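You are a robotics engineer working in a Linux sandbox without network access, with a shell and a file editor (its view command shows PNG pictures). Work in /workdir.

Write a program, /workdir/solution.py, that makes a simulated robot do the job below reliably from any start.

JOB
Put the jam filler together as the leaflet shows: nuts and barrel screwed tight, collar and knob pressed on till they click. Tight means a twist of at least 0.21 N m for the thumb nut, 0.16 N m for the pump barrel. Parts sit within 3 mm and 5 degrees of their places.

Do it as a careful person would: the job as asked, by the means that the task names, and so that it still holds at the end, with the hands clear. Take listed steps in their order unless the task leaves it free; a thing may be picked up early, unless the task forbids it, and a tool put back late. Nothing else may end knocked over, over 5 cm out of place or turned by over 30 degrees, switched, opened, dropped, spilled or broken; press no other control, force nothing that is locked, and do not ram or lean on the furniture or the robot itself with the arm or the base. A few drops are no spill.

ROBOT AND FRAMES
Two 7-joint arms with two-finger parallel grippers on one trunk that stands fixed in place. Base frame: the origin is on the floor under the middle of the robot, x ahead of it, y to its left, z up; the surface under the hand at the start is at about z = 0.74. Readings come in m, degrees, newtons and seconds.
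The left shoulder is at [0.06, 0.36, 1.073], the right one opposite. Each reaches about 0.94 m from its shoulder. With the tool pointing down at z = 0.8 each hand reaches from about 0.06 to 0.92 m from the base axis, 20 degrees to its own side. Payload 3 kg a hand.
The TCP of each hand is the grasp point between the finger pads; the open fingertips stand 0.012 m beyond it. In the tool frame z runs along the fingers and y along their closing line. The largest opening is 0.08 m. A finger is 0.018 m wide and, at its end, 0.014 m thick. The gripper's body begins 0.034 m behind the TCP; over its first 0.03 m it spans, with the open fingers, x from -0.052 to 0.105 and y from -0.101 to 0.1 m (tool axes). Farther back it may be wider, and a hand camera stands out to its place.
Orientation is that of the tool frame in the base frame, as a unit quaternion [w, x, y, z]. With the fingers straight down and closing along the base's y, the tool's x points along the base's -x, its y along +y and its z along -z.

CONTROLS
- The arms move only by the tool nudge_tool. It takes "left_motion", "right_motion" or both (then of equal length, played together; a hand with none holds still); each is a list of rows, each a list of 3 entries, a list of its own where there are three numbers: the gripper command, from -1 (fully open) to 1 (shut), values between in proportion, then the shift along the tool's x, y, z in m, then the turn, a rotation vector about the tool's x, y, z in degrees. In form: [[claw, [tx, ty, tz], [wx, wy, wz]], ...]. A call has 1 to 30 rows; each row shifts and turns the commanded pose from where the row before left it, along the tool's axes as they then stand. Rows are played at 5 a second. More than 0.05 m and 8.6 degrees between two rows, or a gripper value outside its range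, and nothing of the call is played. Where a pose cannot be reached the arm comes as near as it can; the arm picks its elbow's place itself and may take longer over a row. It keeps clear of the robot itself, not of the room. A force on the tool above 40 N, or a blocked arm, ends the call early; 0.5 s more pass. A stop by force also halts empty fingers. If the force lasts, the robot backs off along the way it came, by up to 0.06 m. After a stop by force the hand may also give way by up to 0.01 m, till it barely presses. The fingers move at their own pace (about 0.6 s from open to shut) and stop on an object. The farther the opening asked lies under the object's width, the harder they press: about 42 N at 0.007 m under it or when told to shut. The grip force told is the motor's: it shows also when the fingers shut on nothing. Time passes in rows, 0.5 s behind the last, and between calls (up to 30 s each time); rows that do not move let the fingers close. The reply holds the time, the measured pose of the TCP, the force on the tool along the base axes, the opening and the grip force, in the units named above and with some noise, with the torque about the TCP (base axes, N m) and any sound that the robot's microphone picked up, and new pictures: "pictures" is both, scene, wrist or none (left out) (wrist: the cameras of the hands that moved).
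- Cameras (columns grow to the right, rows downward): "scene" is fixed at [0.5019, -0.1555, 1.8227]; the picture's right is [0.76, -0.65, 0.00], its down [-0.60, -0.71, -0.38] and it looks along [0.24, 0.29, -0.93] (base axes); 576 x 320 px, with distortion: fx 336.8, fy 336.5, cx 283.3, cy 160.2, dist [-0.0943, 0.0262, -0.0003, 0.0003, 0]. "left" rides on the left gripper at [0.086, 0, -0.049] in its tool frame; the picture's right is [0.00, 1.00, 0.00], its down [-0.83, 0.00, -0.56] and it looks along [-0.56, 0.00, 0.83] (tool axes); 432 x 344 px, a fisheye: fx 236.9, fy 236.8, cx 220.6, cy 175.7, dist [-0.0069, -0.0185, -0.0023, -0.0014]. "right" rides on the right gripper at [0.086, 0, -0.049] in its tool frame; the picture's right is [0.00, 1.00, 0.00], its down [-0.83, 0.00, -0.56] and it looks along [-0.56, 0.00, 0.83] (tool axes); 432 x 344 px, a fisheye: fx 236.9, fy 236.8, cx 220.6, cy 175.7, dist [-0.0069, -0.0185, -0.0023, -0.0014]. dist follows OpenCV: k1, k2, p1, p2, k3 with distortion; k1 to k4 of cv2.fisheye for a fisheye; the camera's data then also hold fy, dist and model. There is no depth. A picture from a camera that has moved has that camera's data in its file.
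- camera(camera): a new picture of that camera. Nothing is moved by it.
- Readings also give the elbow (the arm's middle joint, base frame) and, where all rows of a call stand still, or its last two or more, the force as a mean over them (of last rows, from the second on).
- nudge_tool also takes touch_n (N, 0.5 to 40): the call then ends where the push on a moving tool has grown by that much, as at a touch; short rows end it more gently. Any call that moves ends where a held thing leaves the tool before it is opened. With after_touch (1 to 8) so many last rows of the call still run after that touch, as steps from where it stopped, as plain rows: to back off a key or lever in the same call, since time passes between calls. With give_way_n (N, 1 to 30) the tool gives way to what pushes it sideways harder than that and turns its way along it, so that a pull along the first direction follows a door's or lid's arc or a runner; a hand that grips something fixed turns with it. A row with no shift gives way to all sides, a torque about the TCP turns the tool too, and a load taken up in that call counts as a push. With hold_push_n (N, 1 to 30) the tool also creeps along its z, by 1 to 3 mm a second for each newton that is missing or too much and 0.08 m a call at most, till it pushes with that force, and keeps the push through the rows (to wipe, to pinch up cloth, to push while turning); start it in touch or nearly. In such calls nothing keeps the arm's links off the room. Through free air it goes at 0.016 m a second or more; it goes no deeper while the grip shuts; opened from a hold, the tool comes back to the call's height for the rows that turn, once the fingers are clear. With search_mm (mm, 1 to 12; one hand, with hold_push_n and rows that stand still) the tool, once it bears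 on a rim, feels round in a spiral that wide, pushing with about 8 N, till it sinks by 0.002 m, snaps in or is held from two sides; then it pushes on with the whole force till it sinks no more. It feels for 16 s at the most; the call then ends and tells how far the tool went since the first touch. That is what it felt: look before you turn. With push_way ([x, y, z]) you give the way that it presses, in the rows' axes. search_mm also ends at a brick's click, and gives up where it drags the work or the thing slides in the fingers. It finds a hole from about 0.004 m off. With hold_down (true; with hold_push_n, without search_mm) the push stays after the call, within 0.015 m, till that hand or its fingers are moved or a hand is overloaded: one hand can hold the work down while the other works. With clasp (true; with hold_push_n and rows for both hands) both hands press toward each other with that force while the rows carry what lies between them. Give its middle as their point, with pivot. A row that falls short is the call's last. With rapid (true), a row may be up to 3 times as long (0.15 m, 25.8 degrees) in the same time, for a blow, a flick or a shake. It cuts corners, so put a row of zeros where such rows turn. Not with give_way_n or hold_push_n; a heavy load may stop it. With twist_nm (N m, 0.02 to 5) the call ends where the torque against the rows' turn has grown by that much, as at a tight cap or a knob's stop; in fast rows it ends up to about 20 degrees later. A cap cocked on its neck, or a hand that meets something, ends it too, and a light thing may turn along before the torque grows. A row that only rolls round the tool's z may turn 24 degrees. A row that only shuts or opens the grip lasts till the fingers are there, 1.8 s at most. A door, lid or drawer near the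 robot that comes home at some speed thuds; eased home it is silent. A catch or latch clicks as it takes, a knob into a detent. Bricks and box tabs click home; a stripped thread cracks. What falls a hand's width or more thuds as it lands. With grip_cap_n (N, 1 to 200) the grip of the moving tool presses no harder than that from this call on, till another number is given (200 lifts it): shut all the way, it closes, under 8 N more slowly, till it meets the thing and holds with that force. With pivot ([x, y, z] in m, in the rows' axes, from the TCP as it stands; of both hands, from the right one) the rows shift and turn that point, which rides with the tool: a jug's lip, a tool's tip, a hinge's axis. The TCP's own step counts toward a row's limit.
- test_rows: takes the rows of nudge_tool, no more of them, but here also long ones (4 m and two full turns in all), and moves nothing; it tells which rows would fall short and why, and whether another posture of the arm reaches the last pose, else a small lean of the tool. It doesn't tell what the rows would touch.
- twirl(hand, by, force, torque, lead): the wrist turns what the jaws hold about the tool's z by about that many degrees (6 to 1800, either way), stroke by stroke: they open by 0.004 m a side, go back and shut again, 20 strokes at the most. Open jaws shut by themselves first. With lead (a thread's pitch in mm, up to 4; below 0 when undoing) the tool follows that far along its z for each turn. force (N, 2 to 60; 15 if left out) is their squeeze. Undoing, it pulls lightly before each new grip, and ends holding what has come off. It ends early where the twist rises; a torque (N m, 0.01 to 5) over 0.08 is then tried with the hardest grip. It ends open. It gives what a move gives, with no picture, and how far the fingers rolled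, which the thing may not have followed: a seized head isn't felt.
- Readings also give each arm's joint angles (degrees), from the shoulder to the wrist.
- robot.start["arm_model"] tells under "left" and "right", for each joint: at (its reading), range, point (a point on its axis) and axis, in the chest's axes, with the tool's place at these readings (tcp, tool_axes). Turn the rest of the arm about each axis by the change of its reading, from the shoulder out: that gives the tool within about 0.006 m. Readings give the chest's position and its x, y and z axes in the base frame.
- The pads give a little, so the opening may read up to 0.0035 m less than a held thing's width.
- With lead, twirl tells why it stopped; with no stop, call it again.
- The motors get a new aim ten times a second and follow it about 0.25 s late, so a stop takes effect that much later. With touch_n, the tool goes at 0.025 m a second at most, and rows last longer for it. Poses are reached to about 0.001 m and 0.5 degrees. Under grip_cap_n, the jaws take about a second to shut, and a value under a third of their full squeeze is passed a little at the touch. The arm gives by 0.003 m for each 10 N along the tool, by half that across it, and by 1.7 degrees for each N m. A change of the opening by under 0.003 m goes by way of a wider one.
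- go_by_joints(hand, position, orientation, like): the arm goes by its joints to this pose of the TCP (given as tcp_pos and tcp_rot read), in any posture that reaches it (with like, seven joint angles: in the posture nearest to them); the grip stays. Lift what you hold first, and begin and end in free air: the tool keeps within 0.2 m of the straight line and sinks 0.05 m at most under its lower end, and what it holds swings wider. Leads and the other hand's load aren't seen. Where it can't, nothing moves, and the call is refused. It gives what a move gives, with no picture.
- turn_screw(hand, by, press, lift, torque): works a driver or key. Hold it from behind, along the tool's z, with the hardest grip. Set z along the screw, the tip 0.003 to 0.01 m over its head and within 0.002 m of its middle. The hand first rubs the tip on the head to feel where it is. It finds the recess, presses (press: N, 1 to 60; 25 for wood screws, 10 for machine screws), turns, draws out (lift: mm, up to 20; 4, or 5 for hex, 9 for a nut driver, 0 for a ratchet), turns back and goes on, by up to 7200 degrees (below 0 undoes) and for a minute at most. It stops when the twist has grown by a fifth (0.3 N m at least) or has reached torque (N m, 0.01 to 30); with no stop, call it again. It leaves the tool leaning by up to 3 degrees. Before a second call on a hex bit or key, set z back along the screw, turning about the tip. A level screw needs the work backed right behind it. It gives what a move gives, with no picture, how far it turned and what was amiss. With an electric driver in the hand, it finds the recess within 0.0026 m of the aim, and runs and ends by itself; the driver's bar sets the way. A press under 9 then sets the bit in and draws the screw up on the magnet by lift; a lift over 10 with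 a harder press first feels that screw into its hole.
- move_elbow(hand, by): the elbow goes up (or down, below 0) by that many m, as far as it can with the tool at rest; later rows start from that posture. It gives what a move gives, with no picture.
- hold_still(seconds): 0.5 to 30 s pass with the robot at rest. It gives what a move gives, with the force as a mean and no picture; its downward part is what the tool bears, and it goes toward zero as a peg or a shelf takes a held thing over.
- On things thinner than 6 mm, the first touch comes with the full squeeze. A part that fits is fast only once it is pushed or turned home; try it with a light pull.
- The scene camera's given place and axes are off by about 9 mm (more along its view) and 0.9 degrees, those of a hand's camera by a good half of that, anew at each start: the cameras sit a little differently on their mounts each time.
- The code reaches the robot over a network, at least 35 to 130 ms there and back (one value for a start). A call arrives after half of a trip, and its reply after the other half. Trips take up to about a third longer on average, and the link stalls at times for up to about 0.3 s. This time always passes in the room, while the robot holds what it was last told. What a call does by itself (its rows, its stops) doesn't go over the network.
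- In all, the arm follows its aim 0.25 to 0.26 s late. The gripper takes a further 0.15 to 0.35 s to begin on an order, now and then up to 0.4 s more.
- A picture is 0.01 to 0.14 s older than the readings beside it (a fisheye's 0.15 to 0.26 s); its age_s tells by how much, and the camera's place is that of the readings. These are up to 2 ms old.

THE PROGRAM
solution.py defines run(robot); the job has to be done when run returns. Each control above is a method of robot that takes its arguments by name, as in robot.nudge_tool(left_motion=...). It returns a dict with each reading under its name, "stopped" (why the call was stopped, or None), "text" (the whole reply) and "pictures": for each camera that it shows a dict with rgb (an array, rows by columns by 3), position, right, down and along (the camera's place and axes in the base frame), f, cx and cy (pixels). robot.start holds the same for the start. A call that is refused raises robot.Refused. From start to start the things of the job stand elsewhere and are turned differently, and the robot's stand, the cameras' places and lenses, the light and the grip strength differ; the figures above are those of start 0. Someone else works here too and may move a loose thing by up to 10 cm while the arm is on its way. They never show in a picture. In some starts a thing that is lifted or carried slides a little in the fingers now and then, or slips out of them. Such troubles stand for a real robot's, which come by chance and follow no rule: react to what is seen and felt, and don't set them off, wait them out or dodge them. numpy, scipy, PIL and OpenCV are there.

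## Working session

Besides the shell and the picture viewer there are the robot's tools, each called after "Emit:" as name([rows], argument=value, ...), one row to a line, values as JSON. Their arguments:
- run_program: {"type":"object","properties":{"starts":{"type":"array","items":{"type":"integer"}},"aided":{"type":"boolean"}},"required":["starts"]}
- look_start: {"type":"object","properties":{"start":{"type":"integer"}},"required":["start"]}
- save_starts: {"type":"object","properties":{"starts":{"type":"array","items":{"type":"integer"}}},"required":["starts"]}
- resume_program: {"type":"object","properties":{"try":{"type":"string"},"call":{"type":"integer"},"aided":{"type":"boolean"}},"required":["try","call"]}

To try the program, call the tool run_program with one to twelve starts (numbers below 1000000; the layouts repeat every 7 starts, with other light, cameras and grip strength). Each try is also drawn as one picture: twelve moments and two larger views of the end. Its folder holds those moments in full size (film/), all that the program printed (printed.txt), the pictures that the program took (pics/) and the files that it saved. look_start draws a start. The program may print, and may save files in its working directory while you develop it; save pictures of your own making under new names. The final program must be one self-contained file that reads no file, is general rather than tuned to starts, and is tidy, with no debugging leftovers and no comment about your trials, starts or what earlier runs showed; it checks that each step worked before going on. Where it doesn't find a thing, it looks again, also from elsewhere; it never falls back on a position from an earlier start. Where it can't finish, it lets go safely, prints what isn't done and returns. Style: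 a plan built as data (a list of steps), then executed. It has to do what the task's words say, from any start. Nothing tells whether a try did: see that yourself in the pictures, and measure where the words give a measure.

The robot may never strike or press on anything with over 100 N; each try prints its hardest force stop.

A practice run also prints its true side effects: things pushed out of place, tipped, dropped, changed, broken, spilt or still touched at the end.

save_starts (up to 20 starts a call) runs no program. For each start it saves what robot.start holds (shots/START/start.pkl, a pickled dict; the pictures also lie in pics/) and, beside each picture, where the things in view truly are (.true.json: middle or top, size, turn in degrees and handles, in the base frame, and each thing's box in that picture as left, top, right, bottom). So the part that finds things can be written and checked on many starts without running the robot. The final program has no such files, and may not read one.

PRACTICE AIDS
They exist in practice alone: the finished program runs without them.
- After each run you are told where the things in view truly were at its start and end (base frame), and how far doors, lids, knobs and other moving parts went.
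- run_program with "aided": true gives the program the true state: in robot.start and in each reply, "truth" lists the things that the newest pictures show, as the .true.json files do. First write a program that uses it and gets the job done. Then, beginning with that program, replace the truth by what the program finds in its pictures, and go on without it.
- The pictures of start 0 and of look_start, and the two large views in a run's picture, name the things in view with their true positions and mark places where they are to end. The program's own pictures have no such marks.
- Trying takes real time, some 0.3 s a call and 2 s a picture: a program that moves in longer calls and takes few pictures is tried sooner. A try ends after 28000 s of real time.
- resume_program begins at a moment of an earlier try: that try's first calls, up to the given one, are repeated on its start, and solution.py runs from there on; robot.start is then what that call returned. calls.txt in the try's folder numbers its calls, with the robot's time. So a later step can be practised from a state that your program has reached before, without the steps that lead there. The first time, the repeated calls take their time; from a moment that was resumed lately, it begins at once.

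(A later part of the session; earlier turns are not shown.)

Emit:
run_program(starts=[14,15,16,17,18,19,20,21,22,23,24,25], aided=true)

```text
start 14: the program ran to its end; ended at 212 s after 90 calls; force stops 0; side effects: none; picture: runs/020_start14/film.png
truly, at the start (base frame, m): filler base middle [0.794, 0.173, 0.784], turned -75.0 degrees; pump block middle [0.916, 0.46, 0.756], turned -106.0 degrees; jam nozzle middle [0.758, -0.077, 0.762], turned -89.0 degrees; jam nozzle middle [0.759, -0.147, 0.762], turned -89.0 degrees; valve cage middle [0.774, 0.525, 0.758], turned -105.0 degrees; valve ball middle [0.754, -0.237, 0.759], turned -89.0 degrees; jam hopper middle [0.849, -0.23, 0.796], turned -89.0 degrees; hopper lid middle [0.679, 0.439, 0.757], turned -79.0 degrees; piston middle [0.861, -0.07, 0.802], turned -89.0 degrees; thumb nut middle [0.647, 0.26, 0.747], turned -58.0 degrees; thumb nut middle [0.741, 0.343, 0.747], turned -86.0 degrees; pump barrel middle [0.862, -0.135, 0.783], turned -89.0 degrees; barrel collar middle [0.611, 0.09, 0.748], turned -74.0 degrees; pump knob middle [0.658, -0.091, 0.755], turned -86.0 degrees
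truly, at the end (base frame, m): filler base middle [0.723, 0.178, 0.784], turned -44.0 degrees; pump block middle [0.916, 0.46, 0.756], turned -106.0 degrees; jam nozzle middle [0.758, -0.077, 0.762], turned -89.0 degrees; jam nozzle middle [0.759, -0.147, 0.762], turned -89.0 degrees; valve cage middle [0.774, 0.525, 0.758], turned -105.0 degrees; valve ball middle [0.754, -0.237, 0.759], turned -89.0 degrees; jam hopper middle [0.849, -0.23, 0.796], turned -89.0 degrees; hopper lid middle [0.679, 0.439, 0.757], turned -79.0 degrees; piston middle [0.861, -0.07, 0.802], turned -89.0 degrees; thumb nut middle [0.612, 0.345, 0.747], turned -52.0 degrees; thumb nut middle [0.741, 0.343, 0.747], turned -86.0 degrees; pump barrel middle [0.862, -0.135, 0.783], turned -89.0 degrees; barrel collar middle [0.611, 0.09, 0.748], turned -74.0 degrees; pump knob middle [0.658, -0.091, 0.755], turned -86.0 degrees; draining board middle [0.808, -0.161, 0.752], turned -89.0 degrees
draw the base within reach: the collar is not where it was
draw the base within reach: the collar is not where it was
draw the base within reach: the collar is not where it was
step 1 time 211.6 pics 21 real 465

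start 15: the program ran to its end; ended at 319 s after 166 calls; force stops 0; side effects: none; picture: runs/020_start15/film.png
truly, at the start (base frame, m): filler base middle [0.757, 0.166, 0.784], turned -62.0 degrees; pump block middle [0.87, 0.479, 0.756], turned -108.0 degrees; jam nozzle middle [0.747, -0.043, 0.762], turned -87.0 degrees; jam nozzle middle [0.75, -0.113, 0.762], turned -87.0 degrees; valve cage middle [0.775, 0.49, 0.758], turned -79.0 degrees; valve ball middle [0.747, -0.203, 0.759], turned -87.0 degrees; jam hopper middle [0.842, -0.194, 0.796], turned -87.0 degrees; hopper lid middle [0.672, 0.452, 0.757], turned -77.0 degrees; piston middle [0.85, -0.033, 0.802], turned -87.0 degrees; thumb nut middle [0.7, 0.338, 0.747], turned -94.0 degrees; thumb nut middle [0.877, 0.343, 0.747], turned -88.0 degrees; pump barrel middle [0.853, -0.098, 0.783], turned -87.0 degrees; barrel collar middle [0.586, 0.006, 0.748], turned -89.0 degrees; pump knob middle [0.64, -0.087, 0.755], turned -95.0 degrees; draining board middle [0.799, -0.126, 0.752], turned -87.0 degrees
truly, at the end (base frame, m): filler base middle [0.678, 0.174, 0.784], turned -72.0 degrees; pump block middle [0.693, 0.179, 0.796], turned -72.0 degrees; jam nozzle middle [0.747, -0.043, 0.762], turned -87.0 degrees; jam nozzle middle [0.75, -0.113, 0.762], turned -87.0 degrees; valve cage middle [0.779, 0.596, 0.758], turned -78.0 degrees; valve ball middle [0.747, -0.203, 0.759], turned -87.0 degrees; jam hopper middle [0.842, -0.194, 0.796], turned -87.0 degrees; hopper lid middle [0.672, 0.452, 0.757], turned -77.0 degrees; piston middle [0.85, -0.033, 0.802], turned -87.0 degrees; thumb nut middle [0.7, 0.338, 0.747], turned -94.0 degrees; thumb nut middle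 [0.854, 0.295, 0.747], turned 80.0 degrees; pump barrel middle [0.853, -0.098, 0.783], turned -87.0 degrees; barrel collar middle [0.586, 0.006, 0.748], turned -89.0 degrees; pump knob middle [0.64, -0.087, 0.755], turned -95.0 degrees; jam filler leaflet middle [1.127, 0.285, 0.873], turned -92.0 degrees; draining board middle [0.799, -0.126, 0.752], turned -87.0 degrees
left thumb nut onto its stud: the left hand did not arrive (stopped in row 11 (left hand): the held thing left the tool; the commanded pose is now the measured one)
left thumb nut onto its stud: the left nut is not where it was
left thumb nut onto its stud: the left nut is not where it was
step 5 time 318.4 pics 38 real 613

start 16: the program ran to its end; ended at 1251 s after 489 calls; force stops 0; side effects: filler cage is still touched; picture: runs/020_start16/film.png
truly, at the start (base frame, m): filler base middle [0.812, 0.155, 0.784], turned -109.0 degrees; pump block middle [0.844, 0.427, 0.756], turned -86.0 degrees; jam nozzle middle [0.778, -0.04, 0.762], turned -91.0 degrees; jam nozzle middle [0.776, -0.11, 0.762], turned -91.0 degrees; valve cage middle [0.765, 0.549, 0.758], turned -114.0 degrees; valve ball middle [0.767, -0.199, 0.759], turned -91.0 degrees; jam hopper middle [0.862, -0.196, 0.796], turned -91.0 degrees; hopper lid middle [0.662, 0.45, 0.757], turned -80.0 degrees; piston middle [0.881, -0.037, 0.802], turned -91.0 degrees; thumb nut middle [0.658, 0.296, 0.747], turned -105.0 degrees; thumb nut middle [0.761, 0.354, 0.747], turned -88.0 degrees; pump barrel middle [0.879, -0.102, 0.783], turned -91.0 degrees; barrel collar middle [0.604, 0.034, 0.748], turned -82.0 degrees; pump knob middle [0.671, -0.103, 0.755], turned -75.0 degrees; draining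 board middle [0.824, -0.126, 0.752], turned -91.0 degrees
truly, at the end (base frame, m): filler base middle [0.676, 0.166, 0.784], turned -66.0 degrees; pump block middle [0.691, 0.173, 0.796], turned -66.0 degrees; jam nozzle middle [0.616, 0.189, 0.794], turned -67.0 degrees; jam nozzle middle [0.652, 0.107, 0.794], turned -67.0 degrees; valve cage middle [0.765, 0.549, 0.759], turned -114.0 degrees; valve ball middle [0.767, -0.2, 0.759], turned -91.0 degrees; jam hopper middle [0.631, -0.213, 0.79], turned -43.0 degrees; hopper lid middle [0.662, 0.45, 0.757], turned -80.0 degrees; piston middle [0.713, 0.144, 0.85], turned -82.0 degrees; thumb nut middle [0.732, 0.101, 0.819], turned -148.0 degrees; thumb nut middle [0.666, 0.251, 0.819], turned -117.0 degrees; pump barrel middle [0.713, 0.143, 0.832], turned -79.0 degrees; barrel collar middle [0.713, 0.143, 0.869], turned -35.0 degrees; pump knob middle [0.713, 0.144, 0.91], turned 17.0 degrees
valve cage into the blue ring: the cage cannot be brought to its place as it is held
valve cage into the blue ring: the cage cannot be brought to its place as it is held
valve cage into the blue ring: the cage cannot be brought to its place as it is held
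step 16 time 1250.9 pics 75 real 1975

start 17: the program ran to its end; ended at 1293 s after 431 calls; force stops 0; side effects: filler piston is still touched; picture: runs/020_start17/film.png
truly, at the start (base frame, m): filler base middle [0.787, 0.187, 0.784], turned -109.0 degrees; pump block middle [0.915, 0.453, 0.756], turned -98.0 degrees; jam nozzle middle [0.758, -0.008, 0.762], turned -91.0 degrees; jam nozzle middle [0.757, -0.078, 0.762], turned -91.0 degrees; valve cage middle [0.799, 0.534, 0.758], turned -86.0 degrees; valve ball middle [0.748, -0.168, 0.759], turned -91.0 degrees; jam hopper middle [0.843, -0.164, 0.796], turned -91.0 degrees; hopper lid middle [0.665, 0.46, 0.757], turned -116.0 degrees; piston middle [0.861, -0.005, 0.802], turned -91.0 degrees; thumb nut middle [0.823, 0.393, 0.747], turned -109.0 degrees; thumb nut middle [0.827, 0.455, 0.747], turned -76.0 degrees; pump barrel middle [0.86, -0.07, 0.783], turned -91.0 degrees; barrel collar middle [0.588, -0.003, 0.748], turned -99.0 degrees; pump knob middle [0.619, -0.108, 0.755], turned -101.0 degrees
truly, at the end (base frame, m): filler base middle [0.69, 0.186, 0.784], turned -68.0 degrees; pump block middle [0.704, 0.192, 0.796], turned -68.0 degrees; jam nozzle middle [0.63, 0.21, 0.794], turned -68.0 degrees; jam nozzle middle [0.663, 0.127, 0.794], turned -69.0 degrees; valve cage middle [0.799, 0.534, 0.758], turned -86.0 degrees; valve ball middle [0.747, -0.167, 0.759], turned -91.0 degrees; jam hopper middle [0.623, -0.249, 0.79], turned -120.0 degrees; hopper lid middle [0.665, 0.46, 0.757], turned -116.0 degrees; piston middle [0.724, 0.164, 0.939], turned -50.0 degrees; thumb nut middle [0.682, 0.271, 0.819], turned -144.0 degrees; thumb nut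 middle [0.743, 0.119, 0.819], turned -107.0 degrees; pump barrel middle [0.725, 0.162, 0.832], turned -88.0 degrees; barrel collar middle [0.588, -0.003, 0.748], turned -99.0 degrees; pump knob middle [0.619, -0.108, 0.755], turned -101.0 degrees; draining board middle [0.804, -0.093, 0.752], turned -91.0 degrees; jam filler leaflet middle [1.094, 0.285, 0.873], turned -94.0 degrees
piston into the barrel: the piston is 9 mm short of its place
piston into the barrel: the piston does not go in
piston into the barrel: the piston does not go in
step 13 time 1292.8 pics 68 real 2089

start 18: the program ran to its end; ended at 1235 s after 456 calls; force stops 0; side effects: filler cage is still touched; picture: runs/020_start18/film.png
truly, at the start (base frame, m): filler base middle [0.77, 0.162, 0.784], turned -68.0 degrees; pump block middle [0.844, 0.432, 0.756], turned -96.0 degrees; jam nozzle middle [0.78, -0.081, 0.762], turned -87.0 degrees; jam nozzle middle [0.783, -0.151, 0.762], turned -87.0 degrees; valve cage middle [0.766, 0.481, 0.758], turned -81.0 degrees; valve ball middle [0.78, -0.241, 0.759], turned -87.0 degrees; jam hopper middle [0.875, -0.232, 0.796], turned -87.0 degrees; hopper lid middle [0.672, 0.455, 0.757], turned -98.0 degrees; piston middle [0.882, -0.071, 0.802], turned -87.0 degrees; thumb nut middle [0.752, 0.335, 0.747], turned -84.0 degrees; thumb nut middle [0.642, 0.338, 0.747], turned -87.0 degrees; pump barrel middle [0.885, -0.136, 0.783], turned -87.0 degrees; barrel collar middle [0.658, -0.038, 0.748], turned -110.0 degrees; pump knob middle [0.648, -0.114, 0.755], turned -119.0 degrees
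truly, at the end (base frame, m): filler base middle [0.679, 0.174, 0.784], turned -75.0 degrees; pump block middle [0.694, 0.178, 0.796], turned -75.0 degrees; jam nozzle middle [0.623, 0.204, 0.794], turned -74.0 degrees; jam nozzle middle [0.647, 0.118, 0.794], turned -74.0 degrees; valve cage middle [0.766, 0.48, 0.759], turned -81.0 degrees; valve ball middle [0.779, -0.241, 0.759], turned -87.0 degrees; jam hopper middle [0.637, -0.232, 0.79], turned -132.0 degrees; hopper lid middle [0.672, 0.455, 0.757], turned -98.0 degrees; piston middle [0.712, 0.146, 0.85], turned -49.0 degrees; thumb nut middle [0.682, 0.26, 0.819], turned -126.0 degrees; thumb nut middle [0.724, 0.101, 0.819], turned -64.0 degrees; pump barrel middle [0.712, 0.145, 0.832], turned -91.0 degrees; barrel collar middle [0.712, 0.145, 0.869], turned -90.0 degrees; pump knob middle [0.712, 0.146, 0.91], turned -52.0 degrees; jam filler leaflet middle [1.031, 0.37, 0.873], turned -94.0 degrees
valve cage into the blue ring: the cage cannot be brought to its place as it is held
valve cage into the blue ring: the cage cannot be brought to its place as it is held
valve cage into the blue ring: the cage cannot be brought to its place as it is held
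step 16 time 1235.0 pics 72 real 1878

start 19: the program ran to its end; ended at 384 s after 217 calls; force stops 0; side effects: filler block is still touched; picture: runs/020_start19/film.png
truly, at the start (base frame, m): filler base middle [0.832, 0.165, 0.784], turned -93.0 degrees; pump block middle [0.916, 0.458, 0.756], turned -89.0 degrees; jam nozzle middle [0.824, -0.04, 0.762], turned -112.0 degrees; jam nozzle middle [0.798, -0.104, 0.762], turned -112.0 degrees; valve cage middle [0.647, 0.508, 0.758], turned -123.0 degrees; valve ball middle [0.757, -0.185, 0.759], turned -112.0 degrees; jam hopper middle [0.847, -0.216, 0.796], turned -112.0 degrees; hopper lid middle [0.663, 0.402, 0.757], turned -98.0 degrees; piston middle [0.921, -0.074, 0.802], turned -112.0 degrees; thumb nut middle [0.691, 0.272, 0.747], turned -70.0 degrees; thumb nut middle [0.804, 0.485, 0.747], turned -97.0 degrees; pump barrel middle [0.897, -0.134, 0.783], turned -112.0 degrees; barrel collar middle [0.648, 0.027, 0.748], turned -77.0 degrees; pump knob middle [0.625, -0.101, 0.755], turned -114.0 degrees; draining board middle [0.836, -0.136, 0.752], turned -112.0 degrees
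truly, at the end (base frame, m): filler base middle [0.677, 0.167, 0.784], turned -66.0 degrees; pump block middle [0.441, 0.382, 1.033], turned 0.0 degrees; jam nozzle middle [0.824, -0.04, 0.762], turned -112.0 degrees; jam nozzle middle [0.798, -0.104, 0.762], turned -112.0 degrees; valve cage middle [0.647, 0.508, 0.758], turned -123.0 degrees; valve ball middle [0.757, -0.185, 0.759], turned -112.0 degrees; jam hopper middle [0.847, -0.216, 0.796], turned -112.0 degrees; hopper lid middle [0.663, 0.402, 0.757], turned -98.0 degrees; piston middle [0.921, -0.074, 0.802], turned -112.0 degrees; thumb nut middle [0.594, 0.32, 0.747], turned -55.0 degrees; thumb nut middle [0.734, 0.522, 0.747], turned -60.0 degrees; pump barrel middle [0.897, -0.134, 0.783], turned -112.0 degrees; barrel collar middle [0.694, -0.039, 0.748], turned -80.0 degrees; pump knob middle [0.625, -0.101, 0.755], turned -114.0 degrees; draining board middle [0.836, -0.136, 0.752], turned -112.0 degrees
block onto the studs: the base is not where it was
block onto the studs: the base is nowhere to be seen
block onto the studs: the base is nowhere to be seen
step 4 time 383.8 pics 51 real 747

start 20: the program ran to its end; ended at 339 s after 185 calls; force stops 0; side effects: filler block is still touched; picture: runs/020_start20/film.png
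truly, at the start (base frame, m): filler base middle [0.761, 0.171, 0.784], turned -66.0 degrees; pump block middle [0.861, 0.43, 0.756], turned -91.0 degrees; jam nozzle middle [0.841, -0.059, 0.762], turned -117.0 degrees; jam nozzle middle [0.809, -0.122, 0.762], turned -117.0 degrees; valve cage middle [0.772, 0.516, 0.758], turned -57.0 degrees; valve ball middle [0.762, -0.199, 0.759], turned -117.0 degrees; jam hopper middle [0.85, -0.237, 0.796], turned -117.0 degrees; hopper lid middle [0.664, 0.432, 0.757], turned -59.0 degrees; piston middle [0.935, -0.101, 0.802], turned -117.0 degrees; thumb nut middle [0.783, 0.364, 0.747], turned -122.0 degrees; thumb nut middle [0.781, 0.441, 0.747], turned -85.0 degrees; pump barrel middle [0.906, -0.159, 0.783], turned -117.0 degrees; barrel collar middle [0.609, 0.0, 0.748], turned -83.0 degrees; pump knob middle [0.622, -0.141, 0.755], turned -71.0 degrees; draining board middle [0.845, -0.157, 0.752], turned -117.0 degrees
truly, at the end (base frame, m): filler base middle [0.679, 0.174, 0.784], turned -73.0 degrees; pump block middle [0.439, 0.381, 1.038], turned 0.0 degrees; jam nozzle middle [0.841, -0.059, 0.762], turned -117.0 degrees; jam nozzle middle [0.809, -0.122, 0.762], turned -117.0 degrees; valve cage middle [0.772, 0.516, 0.758], turned -57.0 degrees; valve ball middle [0.762, -0.199, 0.759], turned -117.0 degrees; jam hopper middle [0.85, -0.237, 0.796], turned -117.0 degrees; hopper lid middle [0.664, 0.432, 0.757], turned -59.0 degrees; piston middle [0.935, -0.101, 0.802], turned -117.0 degrees; thumb nut middle [0.743, 0.359, 0.747], turned -129.0 degrees; thumb nut middle [0.701, 0.55, 0.747], turned -78.0 degrees; pump barrel middle [0.906, -0.159, 0.783], turned -117.0 degrees; barrel collar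 middle [0.609, 0.0, 0.748], turned -83.0 degrees; pump knob middle [0.622, -0.141, 0.755], turned -71.0 degrees; draining board middle [0.845, -0.157, 0.752], turned -117.0 degrees
block onto the studs: the base is not where it was
block onto the studs: the base is nowhere to be seen
block onto the studs: the base is nowhere to be seen
step 4 time 338.5 pics 45 real 686

start 21: the program ran to its end; ended at 209 s after 91 calls; force stops 0; side effects: none; picture: runs/020_start21/film.png
truly, at the start (base frame, m): filler base middle [0.794, 0.173, 0.784], turned -75.0 degrees; pump block middle [0.916, 0.46, 0.756], turned -106.0 degrees; jam nozzle middle [0.758, -0.077, 0.762], turned -89.0 degrees; jam nozzle middle [0.759, -0.147, 0.762], turned -89.0 degrees; valve cage middle [0.774, 0.525, 0.758], turned -105.0 degrees; valve ball middle [0.754, -0.237, 0.759], turned -89.0 degrees; jam hopper middle [0.849, -0.23, 0.796], turned -89.0 degrees; hopper lid middle [0.679, 0.439, 0.757], turned -79.0 degrees; piston middle [0.861, -0.07, 0.802], turned -89.0 degrees; thumb nut middle [0.647, 0.26, 0.747], turned -58.0 degrees; thumb nut middle [0.741, 0.343, 0.747], turned -86.0 degrees; pump barrel middle [0.862, -0.135, 0.783], turned -89.0 degrees; barrel collar middle [0.611, 0.09, 0.748], turned -74.0 degrees; pump knob middle [0.658, -0.091, 0.755], turned -86.0 degrees; draining board middle [0.808, -0.161, 0.752], turned -89.0 degrees
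truly, at the end (base frame, m): filler base middle [0.72, 0.179, 0.784], turned -43.0 degrees; pump block middle [0.916, 0.46, 0.756], turned -106.0 degrees; jam nozzle middle [0.758, -0.077, 0.762], turned -89.0 degrees; jam nozzle middle [0.759, -0.147, 0.762], turned -89.0 degrees; valve cage middle [0.774, 0.525, 0.758], turned -105.0 degrees; jam hopper middle [0.849, -0.23, 0.796], turned -89.0 degrees; hopper lid middle [0.679, 0.439, 0.757], turned -79.0 degrees; piston middle [0.861, -0.07, 0.802], turned -89.0 degrees; thumb nut middle [0.611, 0.343, 0.747], turned -37.0 degrees; thumb nut middle [0.741, 0.343, 0.747], turned -86.0 degrees; pump barrel middle [0.862, -0.135, 0.783], turned -89.0 degrees; barrel collar middle [0.611, 0.09, 0.748], turned -74.0 degrees; pump knob middle [0.658, -0.091, 0.755], turned -86.0 degrees; draining board middle [0.808, -0.161, 0.752], turned -89.0 degrees
draw the base within reach: the collar is not where it was
draw the base within reach: the collar is not where it was
draw the base within reach: the collar is not where it was
step 1 time 208.9 pics 21 real 467

start 22: the program ran to its end; ended at 1464 s after 566 calls; force stops 0; side effects: filler ball on the floor; picture: runs/020_start22/film.png
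truly, at the start (base frame, m): filler base middle [0.757, 0.166, 0.784], turned -62.0 degrees; pump block middle [0.87, 0.479, 0.756], turned -108.0 degrees; jam nozzle middle [0.747, -0.043, 0.762], turned -87.0 degrees; jam nozzle middle [0.75, -0.113, 0.762], turned -87.0 degrees; valve cage middle [0.775, 0.49, 0.758], turned -79.0 degrees; valve ball middle [0.747, -0.203, 0.759], turned -87.0 degrees; jam hopper middle [0.842, -0.194, 0.796], turned -87.0 degrees; hopper lid middle [0.672, 0.452, 0.757], turned -77.0 degrees; piston middle [0.85, -0.033, 0.802], turned -87.0 degrees; thumb nut middle [0.7, 0.338, 0.747], turned -94.0 degrees; thumb nut middle [0.877, 0.343, 0.747], turned -88.0 degrees; pump barrel middle [0.853, -0.098, 0.783], turned -87.0 degrees; barrel collar middle [0.586, 0.006, 0.748], turned -89.0 degrees; pump knob middle [0.64, -0.087, 0.755], turned -95.0 degrees; draining board middle [0.799, -0.126, 0.752], turned -87.0 degrees
truly, at the end (base frame, m): filler base middle [0.677, 0.173, 0.784], turned -73.0 degrees; pump block middle [0.693, 0.177, 0.796], turned -73.0 degrees; jam nozzle middle [0.621, 0.202, 0.794], turned -73.0 degrees; jam nozzle middle [0.647, 0.116, 0.794], turned -73.0 degrees; jam hopper middle [0.69, 0.215, 0.862], turned -12.0 degrees; hopper lid middle [0.69, 0.214, 0.921], turned -100.0 degrees; piston middle [0.712, 0.146, 0.85], turned -72.0 degrees; thumb nut middle [0.725, 0.102, 0.819], turned -85.0 degrees; thumb nut middle [0.676, 0.259, 0.819], turned -122.0 degrees; pump barrel middle [0.712, 0.146, 0.832], turned -79.0 degrees; barrel collar middle [0.712, 0.146, 0.869], turned -52.0 degrees; pump knob middle [0.712, 0.146, 0.91], turned -69.0 degrees; draining board middle [0.743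, -0.063, 0.758], turned -55.0 degrees
collar pressed onto the barrel: the collar is not where it was
hopper over the cage: the right hand did not arrive (out of reach)
step 19 time 1464.1 pics 92 real 2224

start 23: the program ran to its end; ended at 1469 s after 546 calls; force stops 0; side effects: none; picture: runs/020_start23/film.png
truly, at the start (base frame, m): filler base middle [0.812, 0.155, 0.784], turned -109.0 degrees; pump block middle [0.844, 0.427, 0.756], turned -86.0 degrees; jam nozzle middle [0.778, -0.04, 0.762], turned -91.0 degrees; jam nozzle middle [0.776, -0.11, 0.762], turned -91.0 degrees; valve cage middle [0.765, 0.549, 0.758], turned -114.0 degrees; valve ball middle [0.767, -0.199, 0.759], turned -91.0 degrees; jam hopper middle [0.862, -0.196, 0.796], turned -91.0 degrees; hopper lid middle [0.662, 0.45, 0.757], turned -80.0 degrees; piston middle [0.881, -0.037, 0.802], turned -91.0 degrees; thumb nut middle [0.658, 0.296, 0.747], turned -105.0 degrees; thumb nut middle [0.761, 0.354, 0.747], turned -88.0 degrees; pump barrel middle [0.879, -0.102, 0.783], turned -91.0 degrees; barrel collar middle [0.604, 0.034, 0.748], turned -82.0 degrees; pump knob middle [0.671, -0.103, 0.755], turned -75.0 degrees; draining board middle [0.824, -0.126, 0.752], turned -91.0 degrees
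truly, at the end (base frame, m): filler base middle [0.68, 0.166, 0.784], turned -66.0 degrees; pump block middle [0.694, 0.172, 0.796], turned -66.0 degrees; jam nozzle middle [0.619, 0.188, 0.794], turned -66.0 degrees; jam nozzle middle [0.655, 0.106, 0.794], turned -66.0 degrees; jam hopper middle [0.688, 0.209, 0.862], turned -8.0 degrees; hopper lid middle [0.689, 0.209, 0.921], turned -96.0 degrees; piston middle [0.716, 0.143, 0.85], turned -69.0 degrees; thumb nut middle [0.735, 0.101, 0.819], turned -137.0 degrees; thumb nut middle [0.67, 0.252, 0.819], turned 0.0 degrees; pump barrel middle [0.716, 0.143, 0.832], turned -86.0 degrees; barrel collar middle [0.716, 0.143, 0.869], turned -31.0 degrees; pump knob middle [0.716, 0.143, 0.91], turned -14.0 degrees; jam filler leaflet middle [1.098, 0.171, 0.873], turned -93.0 degrees; draining board middle [0.823, -0.13, 0.752], turned -91.0 degrees
left thumb nut onto its stud: the left nut is not where it was
hopper over the cage: the left hand did not arrive (out of reach)
step 19 time 1468.9 pics 92 real 2216

start 24: the program ran to its end; ended at 269 s after 125 calls; force stops 0; side effects: none; picture: runs/020_start24/film.png
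truly, at the start (base frame, m): filler base middle [0.787, 0.187, 0.784], turned -109.0 degrees; pump block middle [0.915, 0.453, 0.756], turned -98.0 degrees; jam nozzle middle [0.758, -0.008, 0.762], turned -91.0 degrees; jam nozzle middle [0.757, -0.078, 0.762], turned -91.0 degrees; valve cage middle [0.799, 0.534, 0.758], turned -86.0 degrees; valve ball middle [0.748, -0.168, 0.759], turned -91.0 degrees; jam hopper middle [0.843, -0.164, 0.796], turned -91.0 degrees; hopper lid middle [0.665, 0.46, 0.757], turned -116.0 degrees; piston middle [0.861, -0.005, 0.802], turned -91.0 degrees; thumb nut middle [0.823, 0.393, 0.747], turned -109.0 degrees; thumb nut middle [0.827, 0.455, 0.747], turned -76.0 degrees; pump barrel middle [0.86, -0.07, 0.783], turned -91.0 degrees; barrel collar middle [0.588, -0.003, 0.748], turned -99.0 degrees; pump knob middle [0.619, -0.108, 0.755], turned -101.0 degrees; draining board middle [0.804, -0.094, 0.752], turned -91.0 degrees
truly, at the end (base frame, m): filler base middle [0.684, 0.186, 0.784], turned -67.0 degrees; pump block middle [0.847, 0.445, 0.756], turned -104.0 degrees; jam nozzle middle [0.758, -0.008, 0.762], turned -91.0 degrees; jam nozzle middle [0.757, -0.078, 0.762], turned -91.0 degrees; valve cage middle [0.799, 0.534, 0.758], turned -86.0 degrees; valve ball middle [0.748, -0.168, 0.759], turned -91.0 degrees; jam hopper middle [0.843, -0.164, 0.796], turned -91.0 degrees; hopper lid middle [0.665, 0.46, 0.757], turned -116.0 degrees; piston middle [0.861, -0.005, 0.802], turned -91.0 degrees; thumb nut middle [0.729, 0.371, 0.747], turned -111.0 degrees; thumb nut middle [0.718, 0.561, 0.747], turned -37.0 degrees; pump barrel middle [0.86, -0.07, 0.783], turned -91.0 degrees; barrel collar middle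 [0.588, -0.003, 0.748], turned -99.0 degrees; pump knob middle [0.619, -0.108, 0.755], turned -101.0 degrees; jam filler leaflet middle [1.094, 0.285, 0.873], turned -94.0 degrees
block onto the studs: the left hand did not arrive (stopped in row 8 (left hand): the held thing left the tool; the commanded pose is now the measured one)
block onto the studs: no hand can take the block to its place
block onto the studs: no hand can take the block to its place
step 4 time 269.3 pics 29 real 551

start 25: the program ran to its end; ended at 1389 s after 515 calls; force stops 0; side effects: none; picture: runs/020_start25/film.png
truly, at the start (base frame, m): filler base middle [0.77, 0.162, 0.784], turned -68.0 degrees; pump block middle [0.844, 0.432, 0.756], turned -96.0 degrees; jam nozzle middle [0.78, -0.081, 0.762], turned -87.0 degrees; jam nozzle middle [0.783, -0.151, 0.762], turned -87.0 degrees; valve cage middle [0.766, 0.481, 0.758], turned -81.0 degrees; valve ball middle [0.78, -0.241, 0.759], turned -87.0 degrees; jam hopper middle [0.875, -0.232, 0.796], turned -87.0 degrees; hopper lid middle [0.672, 0.455, 0.757], turned -98.0 degrees; piston middle [0.882, -0.071, 0.802], turned -87.0 degrees; thumb nut middle [0.752, 0.335, 0.747], turned -84.0 degrees; thumb nut middle [0.642, 0.338, 0.747], turned -87.0 degrees; pump barrel middle [0.885, -0.136, 0.783], turned -87.0 degrees; barrel collar middle [0.658, -0.038, 0.748], turned -110.0 degrees; pump knob middle [0.648, -0.114, 0.755], turned -119.0 degrees; draining board middle [0.832, -0.164, 0.752], turned -87.0 degrees
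truly, at the end (base frame, m): filler base middle [0.677, 0.174, 0.784], turned -74.0 degrees; pump block middle [0.693, 0.178, 0.796], turned -74.0 degrees; jam nozzle middle [0.621, 0.203, 0.794], turned -74.0 degrees; jam nozzle middle [0.646, 0.117, 0.794], turned -74.0 degrees; jam hopper middle [0.693, 0.215, 0.862], turned -52.0 degrees; hopper lid middle [0.693, 0.216, 0.921], turned -117.0 degrees; piston middle [0.711, 0.145, 0.85], turned -73.0 degrees; thumb nut middle [0.679, 0.259, 0.819], turned 14.0 degrees; thumb nut middle [0.723, 0.101, 0.819], turned -97.0 degrees; pump barrel middle [0.711, 0.145, 0.832], turned -89.0 degrees; barrel collar middle [0.711, 0.145, 0.869], turned -92.0 degrees; pump knob middle [0.711, 0.145, 0.91], turned -64.0 degrees; jam filler leaflet middle [1.031, 0.37, 0.873], turned -94.0 degrees
left thumb nut onto its stud: the left nut is not where it was
step 19 time 1389.3 pics 89 real 2219
```

```bash
cd /workdir && for s in 16 17 22 25; do echo "--- $s"; grep -E 'YAW|twirl|twist_nm|===== (6|8|12)|crack' runs/020_start$s/log.txt | sed -E 's/^ *[0-9.]+ //; s/#[0-9]+ l //; s/\{.by.: [0-9]+, .force.: 15, .torque.: ([0-9.]+).*\} /T\1 /; s/\{.twist_nm.: ([0-9.]+)\}/tw\1/; s/\[[ 0-9.]+ ([0-9.]+ ?)\] y(\S+) t\S+ F \S+ \S+ \S+ M \S+ \S+ (\S+) w \S+ (\S+)/z\1 y\2 Mz\3 g\4/; s/stopped.*twist.*/TW/; s/fingers rolled: //; s/strokes: /s/; s/block//; s/ z 0\.8[0-9]*//' | tr '\n' '|' | sed 's/|=====/\n=====/g'; echo; done
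```

```text
--- 16
===== 6 left thumb nut tight|twirl T0.08 z830.3 y122.8 Mz0.01 g0.0 1040.0 s7|twirl T0.08 z827.4 y132.5 Mz-0.04 g0.0 890.0 s6|twirl T0.08 z827.  y153.2 Mz-0.05 g0.1 142.0 s5 TW|YAW -102.0  [-66.0]|30 tw0.12 z825.5 y-6.8 Mz-0.02 g27.1 stopped in row 4 (left hand): the torque grew by the amount asked; the commanded pose is now the measured one|YAW -109.0  [-66.0]|30 tw0.17 z825.8 y-3.7 Mz-0.03 g27.2 stopped in row 4 (left hand): the torque grew by the amount asked; the commanded pose is now the measured one|YAW -109.0  [-66.0]|30 tw0.22 z826.1 y-4.9 Mz-0.09 g27.2 stopped in row 4 (left hand): the torque grew by the amount asked; the commanded pose is now the measured one|YAW -110.0  [-66.0]|30 tw0.27 z825.4 y-12.1 Mz-0.2 g27.8 stopped in row 7 (left hand): the torque grew by the amount asked; the commanded pose is now the measured one|YAW -116.0  [-66.0]|30 tw0.32 z825.1 y-13.1 Mz-0.09 g27.4 stopped in row 8 (left hand): the torque grew by the amount asked; the commanded pose is now the measured one|YAW -118.0  [-66.0]
===== 8 right thumb nut tight|twirl T0.25 z829.9 y127.8 Mz0.02 g0.0 1020.0 s7|twirl T0.25 z827.2 y127.6 Mz-0.03 g0.1 900.0 s6|twirl T0.25 z827.6 y-163.3 Mz0.0 g0.1 289.0 s4 TW|YAW -149.0  [-66.0]|30 tw0.25 z824.9 y-14.1 Mz-0.19 g26.9 stopped in row 3 (left hand): the torque grew by the amount asked; the commanded pose is now the measured one|YAW -149.0  [-66.0]|30 tw0.32 z825.  y-14.3 Mz-0.11 g27.2 stopped in row 3 (left hand): the torque grew by the amount asked; the commanded pose is now the measured one|YAW -148.0  [-66.0]
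===== 12 pump barrel tight|twirl T0.08 z859.9 y-179.1 Mz-0.01 g0.1 609.0 s9|twirl T0.08 z859.2 y-131.0 Mz-0.03 g0.0 365.0 s6 TW|YAW -56.0  [-66.0]|twirl T0.12 z857.2 y-18.2 Mz0.02 g0.1 2.0 s2 TW|YAW -63.0  [-66.0]|twirl T0.17 z856.4 y-18.6 Mz-0.01 g0.0 2.0 s2 TW|YAW -64.0  [-66.0]|twirl T0.22 z857.2 y-26.9 Mz-0.04 g0.0 2.0 s2 TW|YAW -72.0  [-66.0]|twirl T0.27 z856.9 y-38.9 Mz0.01 g0.1 28.0 s2 TW|YAW -79.0  [-66.0]|twirl T0.32 z857.  y-98.1 Mz0.0 g0.0 90.0 s2|YAW -79.0  [-66.0]|
--- 17
===== 6 left thumb nut tight|twirl T0.08 z832.5 y131.3 Mz-0.01 g0.2 670.0 s9|twirl T0.08 z829.5 y130.5 Mz-0.02 g0.1 721.0 s7|twirl T0.08 z828.3 y-142.1 Mz0.02 g0.1 673.0 s8 TW|YAW -127.0  [-68.0]|30 tw0.12 z825.6 y-2.6 Mz-0.05 g40.5 stopped in row 3 (left hand): the torque grew by the amount asked; the commanded pose is now the measured one|YAW -131.0  [-68.0]|30 tw0.17 z824.5 y-2.7 Mz0.0 g40.0 stopped in row 3 (left hand): the torque grew by the amount asked; the commanded pose is now the measured one|YAW -135.0  [-68.0]|30 tw0.22 z825.5 y-1.7 Mz-0.14 g40.0 stopped in row 3 (left hand): the torque grew by the amount asked; the commanded pose is now the measured one|YAW -138.0  [-68.0]|30 tw0.27 z825.8 y-5.6 Mz-0.08 g39.9 stopped in row 5 (left hand): the torque grew by the amount asked; the commanded pose is now the measured one|YAW -142.0  [-68.0]|30 tw0.32 z825.7 y-9.2 Mz-0.16 g39.6 stopped in row 6 (left hand): the torque grew by the amount asked; the commanded pose is now the measured one|YAW -145.0  [-68.0]
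===== 8 right thumb nut tight|twirl T0.25 z831.  y126.8 Mz0.02 g0.0 1020.0 s7|twirl T0.25 z828.3 y126.1 Mz0.0 g0.1 900.0 s6|twirl T0.25 z827.9 y-64.1 Mz-0.02 g0.0 184.0 s4 TW|YAW -106.0  [-68.0]|30 tw0.25 z825.8 y-10.0 Mz-0.21 g40.7 stopped in row 2 (left hand): the torque grew by the amount asked; the commanded pose is now the measured one|YAW -107.0  [-68.0]|30 tw0.32 z825.3 y-10.0 Mz0.0 g39.8 stopped in row 2 (left hand): the torque grew by the amount asked; the commanded pose is now the measured one|YAW -108.0  [-68.0]
===== 12 pump barrel tight|twirl T0.08 z859.  y-125.1 Mz-0.01 g0.0 971.0 s8 TW|YAW -73.0  [-68.0]|twirl T0.12 z856.8 y-6.9 Mz0.02 g0.0 1.0 s2 TW|YAW -81.0  [-68.0]|twirl T0.17 z857.1 y-10.8 Mz-0.02 g0.1 2.0 s2 TW|YAW -84.0  [-68.0]|twirl T0.22 z857.4 y-15.9 Mz-0.02 g0.1 2.0 s2 TW|YAW -88.0  [-68.0]|twirl T0.27 z857.2 y-113.9 Mz-0.02 g0.0 90.0 s4|YAW -86.0  [-68.0]|twirl T0.32 z857.4 y-95.4 Mz-0.01 g0.0 90.0 s3|YAW -88.0  [-68.0]|
--- 22
===== 6 left thumb nut tight|twirl T0.08 z832.3 y125.5 Mz0.01 g0.0 670.0 s9|twirl T0.08 z830.5 y124.1 Mz-0.03 g0.0 721.0 s7|twirl T0.08 z828.9 y-149.1 Mz0.01 g0.0 662.0 s6 TW|YAW -105.0  [-73.0]|30 tw0.12 z825.2 y-4.4 Mz0.06 g42.6 stopped in row 3 (left hand): the torque grew by the amount asked; the commanded pose is now the measured one|YAW -109.0  [-73.0]|30 tw0.17 z826.3 y-3.7 Mz-0.01 g42.3 stopped in row 3 (left hand): the torque grew by the amount asked; the commanded pose is now the measured one|YAW -111.0  [-73.0]|30 tw0.22 z825.4 y-9.6 Mz-0.21 g42.6 stopped in row 7 (left hand): the torque grew by the amount asked; the commanded pose is now the measured one|YAW -117.0  [-73.0]|30 tw0.27 z825.5 y-2.9 Mz-0.13 g41.6 stopped in row 3 (left hand): the torque grew by the amount asked; the commanded pose is now the measured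 one|YAW -120.0  [-73.0]|30 tw0.32 z825.  y-2.7 Mz-0.26 g41.7 stopped in row 3 (left hand): the torque grew by the amount asked; the commanded pose is now the measured one|YAW -123.0  [-73.0]
===== 8 right thumb nut tight|twirl T0.25 z828.9 y124.8 Mz0.0 g0.0 1030.0 s7|twirl T0.25 z825.9 y124.5 Mz-0.01 g0.1 900.0 s6|twirl T0.25 z826.9 y-75.9 Mz0.01 g0.0 261.0 s5 TW|YAW -83.0  [-73.0]|30 tw0.25 z825.4 y-11.4 Mz-0.18 g42.2 stopped in row 2 (left hand): the torque grew by the amount asked; the commanded pose is now the measured one|YAW -84.0  [-73.0]|30 tw0.32 z825.4 y-12.0 Mz-0.08 g41.8 stopped in row 2 (left hand): the torque grew by the amount asked; the commanded pose is now the measured one|YAW -85.0  [-73.0]
===== 12 pump barrel tight|twirl T0.08 z860.8 y-113.7 Mz-0.01 g0.1 429.0 s9|twirl T0.08 z858.8 y-54.7 Mz-0.02 g0.1 509.0 s7 TW|YAW -62.0  [-73.0]|twirl T0.12 z856.8 y-13.0 Mz0.0 g0.0 1.0 s2 TW|YAW -59.0  [-73.0]|twirl T0.17 z856.  y-22.1 Mz-0.02 g0.0 2.0 s2 TW|YAW -67.0  [-73.0]|twirl T0.22 z856.9 y-22.1 Mz-0.01 g0.1 13.0 s2 TW|YAW -67.0  [-73.0]|twirl T0.27 z856.7 y-34.1 Mz-0.03 g0.0 22.0 s2 TW|YAW -77.0  [-73.0]|twirl T0.32 z857.3 y-97.9 Mz0.03 g0.1 90.0 s2|YAW -79.0  [-73.0]|
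--- 25
===== 6 left thumb nut tight|twirl T0.08 z831.6 y-114.5 Mz-0.01 g0.0 730.0 s7|twirl T0.08 z830.3 y124.6 Mz-0.02 g0.0 841.0 s7|twirl T0.08 z829.1 y-135.5 Mz0.01 g0.1 496.0 s7 TW|YAW 29.0  [-74.0]|30 tw0.12 z825.2 y0.2 Mz0.02 g35.8 stopped in row 2 (left hand): the torque grew by the amount asked; the commanded pose is now the measured one|YAW 29.0  [-74.0]|30 tw0.17 z825.3 y-3.3 Mz0.02 g36.0 stopped in row 3 (left hand): the torque grew by the amount asked; the commanded pose is now the measured one|YAW 25.0  [-74.0]|30 tw0.22 z825.5 y-6.7 Mz0.03 g36.2 stopped in row 5 (left hand): the torque grew by the amount asked; the commanded pose is now the measured one|YAW 17.0  [-74.0]|30 tw0.27 z825.5 y-0.7 Mz-0.23 g36.1 stopped in row 3 (left hand): the torque grew by the amount asked; the commanded pose is now the measured one|YAW 15.0  [-74.0]|30 tw0.32 z825.6 y-1.1 Mz-0.19 g35.7 stopped in row 3 (left hand): the torque grew by the amount asked; the commanded pose is now the measured one|YAW 14.0  [-74.0]
===== 8 right thumb nut tight|twirl T0.25 z830.6 y124.7 Mz0.0 g0.1 1030.0 s7|twirl T0.25 z828.7 y124.2 Mz-0.02 g0.1 900.0 s6|twirl T0.25 z828.9 y-114.0 Mz-0.03 g0.0 236.0 s4 TW|YAW -98.0  [-74.0]|30 tw0.25 z825.3 y-12.6 Mz-0.12 g35.7 stopped in row 3 (left hand): the torque grew by the amount asked; the commanded pose is now the measured one|YAW -97.0  [-74.0]|30 tw0.32 z825.3 y-22.7 Mz-0.09 g35.5 stopped in row 7 (left hand): the torque grew by the amount asked; the commanded pose is now the measured one|YAW -97.0  [-74.0]
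===== 12 pump barrel tight|twirl T0.08 z859.4 y-113.3 Mz0.0 g0.1 551.0 s7|twirl T0.08 z858.6 y-117.7 Mz0.01 g0.0 406.0 s5 TW|YAW -75.0  [-74.0]|twirl T0.12 z856.5 y-9.2 Mz-0.01 g0.1 0.0 s2 TW|YAW -82.0  [-74.0]|twirl T0.17 z856.7 y-11.8 Mz0.02 g0.2 1.0 s2 TW|YAW -85.0  [-74.0]|twirl T0.22 z856.9 y-15.3 Mz0.01 g0.0 2.0 s2 TW|YAW -89.0  [-74.0]|twirl T0.27 z857.9 y-76.6 Mz-0.01 g0.0 90.0 s3|YAW -89.0  [-74.0]|twirl T0.32 z857.4 y-98.8 Mz-0.03 g0.1 90.0 s2|YAW -89.0  [-74.0]|
```

```bash
cd /workdir && for s in 19 20; do W=190 ./lg 20 $s '=====.4' | head -9; done; grep -h -A1 'held block' runs/020*/log.txt | grep confirm | cut -c1-150
```

```text
 279.3 ===== 4 block onto the studs
 284.1 choose block left 0 42.314 -96 0 0
 293.6 confirm block q 0.57 pic 35 [834.9 447.9 740. ] yaw -89.1 d [0.3 0.4 0. ] err [-0.1 0.7 -0.1] tyaw -89.0 ttilt 0
 301.9 held block q 0.91 pic 36 [624.9 142. 843.7] yaw -66.0 lean [-0.6 0.1] d [ 0.7 -0.3 0.7] err [-0.3 0.5 0.6] tyaw -66.0 ttilt 1
 301.9 confirm base q 0.00 pic 36 [678.7 169.1 740. ] yaw -66.7 d [1.2 1.8 0. ] err [1.7 2.1 1.8] tyaw -66.0 ttilt 0
 301.9 SETBACK the base is not where it was
 308.5 LOST [([0.677, 0.167, 0.784], -66.0, 0)]
 312.4 LOST [([0.677, 0.167, 0.784], -66.0, 0)]
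 317.9 LOST [([0.677, 0.167, 0.784], -66.0, 0)]
 204.5 ===== 4 block onto the studs
 212.7 choose block left 0 42.186 -97 0 0
 212.7 aside right nut [0.782 0.4408 0.74 ] [0.702 0.5491 0.74 ]
 212.7 choose right nut left 0 42.667 1 0 0
 224.3 confirm right nut q 0.76 pic 26 [781.6 440.5 740. ] yaw 7.4 d [ 0.8 -0.3 0. ] err [ 0.6 -0.5 0.3] tyaw -85.0 ttilt 0
 232.4 held right nut q 0.94 pic 27 [702.7 548.3 752.7] yaw 14.8 lean [-0.1 -0.3] d [-0.2 0.1 0.6] err [-0.4 0.3 0.1] tyaw -78.0 ttilt 0
 235.7 #122 l 10 {touch_n: 2} [702.2 549.8 754.3] y14.8 t0.2 F 0.6 -0.4 -0.6 M 0.0 0.02 0.03 w 27.2 45.1 TOUCH10
 248.3 confirm block q 0.70 pic 29 [840.5 426.6 740. ] yaw -91.5 d [0. 0.1 0. ] err [-0.5 -0.1 -0.1] tyaw -91.0 ttilt 0
 256.0 held block q 0.87 pic 30 [621.5 157.3 840.7] yaw -73.2 lean [-1.1 -0.5] d [ 0.2 -0.2 0.7] err [-0.3 0. 0.5] tyaw -73.0 ttilt 1
 228.2    confirm base q 0.92 pic 27 [678.7 173.9 740. ] yaw -72.0 lean [0. 0.] d [ 0.2 -0.1  0. ] err [ 0.7 -0.1  1.8] tyaw -72.0 ttilt 0
 228.9    confirm base q 0.84 pic 27 [676.5 166.9 740. ] yaw -66.6 lean [0. 0.] d [-0.6  0.2  0. ] err [-0.5  0.9  1.8] tyaw -66.0 ttilt 0
 232.4    confirm base q 0.86 pic 27 [685.9 184.8 740. ] yaw -68.2 lean [0. 0.] d [-0.4 -0.2  0. ] err [-0.1  0.8  1.8] tyaw -68.0 ttilt 0
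 200.9    confirm base q 0.85 pic 24 [677.8 173.4 740. ] yaw -74.8 lean [0. 0.] d [-0.4  0.4  0. ] err [-0.2 -0.6  1.8] tyaw -75.0 ttilt 0
 301.9    confirm base q 0.00 pic 36 [678.7 169.1 740. ] yaw -66.7 lean [0. 0.] d [1.2 1.8 0. ] err [1.7 2.1 1.8] tyaw -66.0 ttilt 0
 256.0    confirm base q 0.00 pic 30 [680.4 174.5 740. ] yaw -74.1 lean [0. 0.] d [1.5 0.4 0. ] err [1.4 0.5 1.8] tyaw -73.0 ttilt 0
 227.9    confirm base q 0.92 pic 27 [677.5 173.7 740. ] yaw -73.6 lean [0. 0.] d [ 0.4 -0.3  0. ] err [ 0.5 -0.3  1.8] tyaw -73.0 ttilt 0
 233.8    confirm base q 0.84 pic 27 [678.4 165.3 740. ] yaw -65.8 lean [0. 0.] d [-0.3  0.1  0. ] err [-0.6  0.3  1.8] tyaw -66.0 ttilt 0
 199.9    confirm base q 0.93 pic 24 [677.5 173.8 740. ] yaw -74.8 lean [0. 0.] d [-0.4 -0.2  0. ] err [ 0.5 -0.2  1.8] tyaw -74.0 ttilt 0
```

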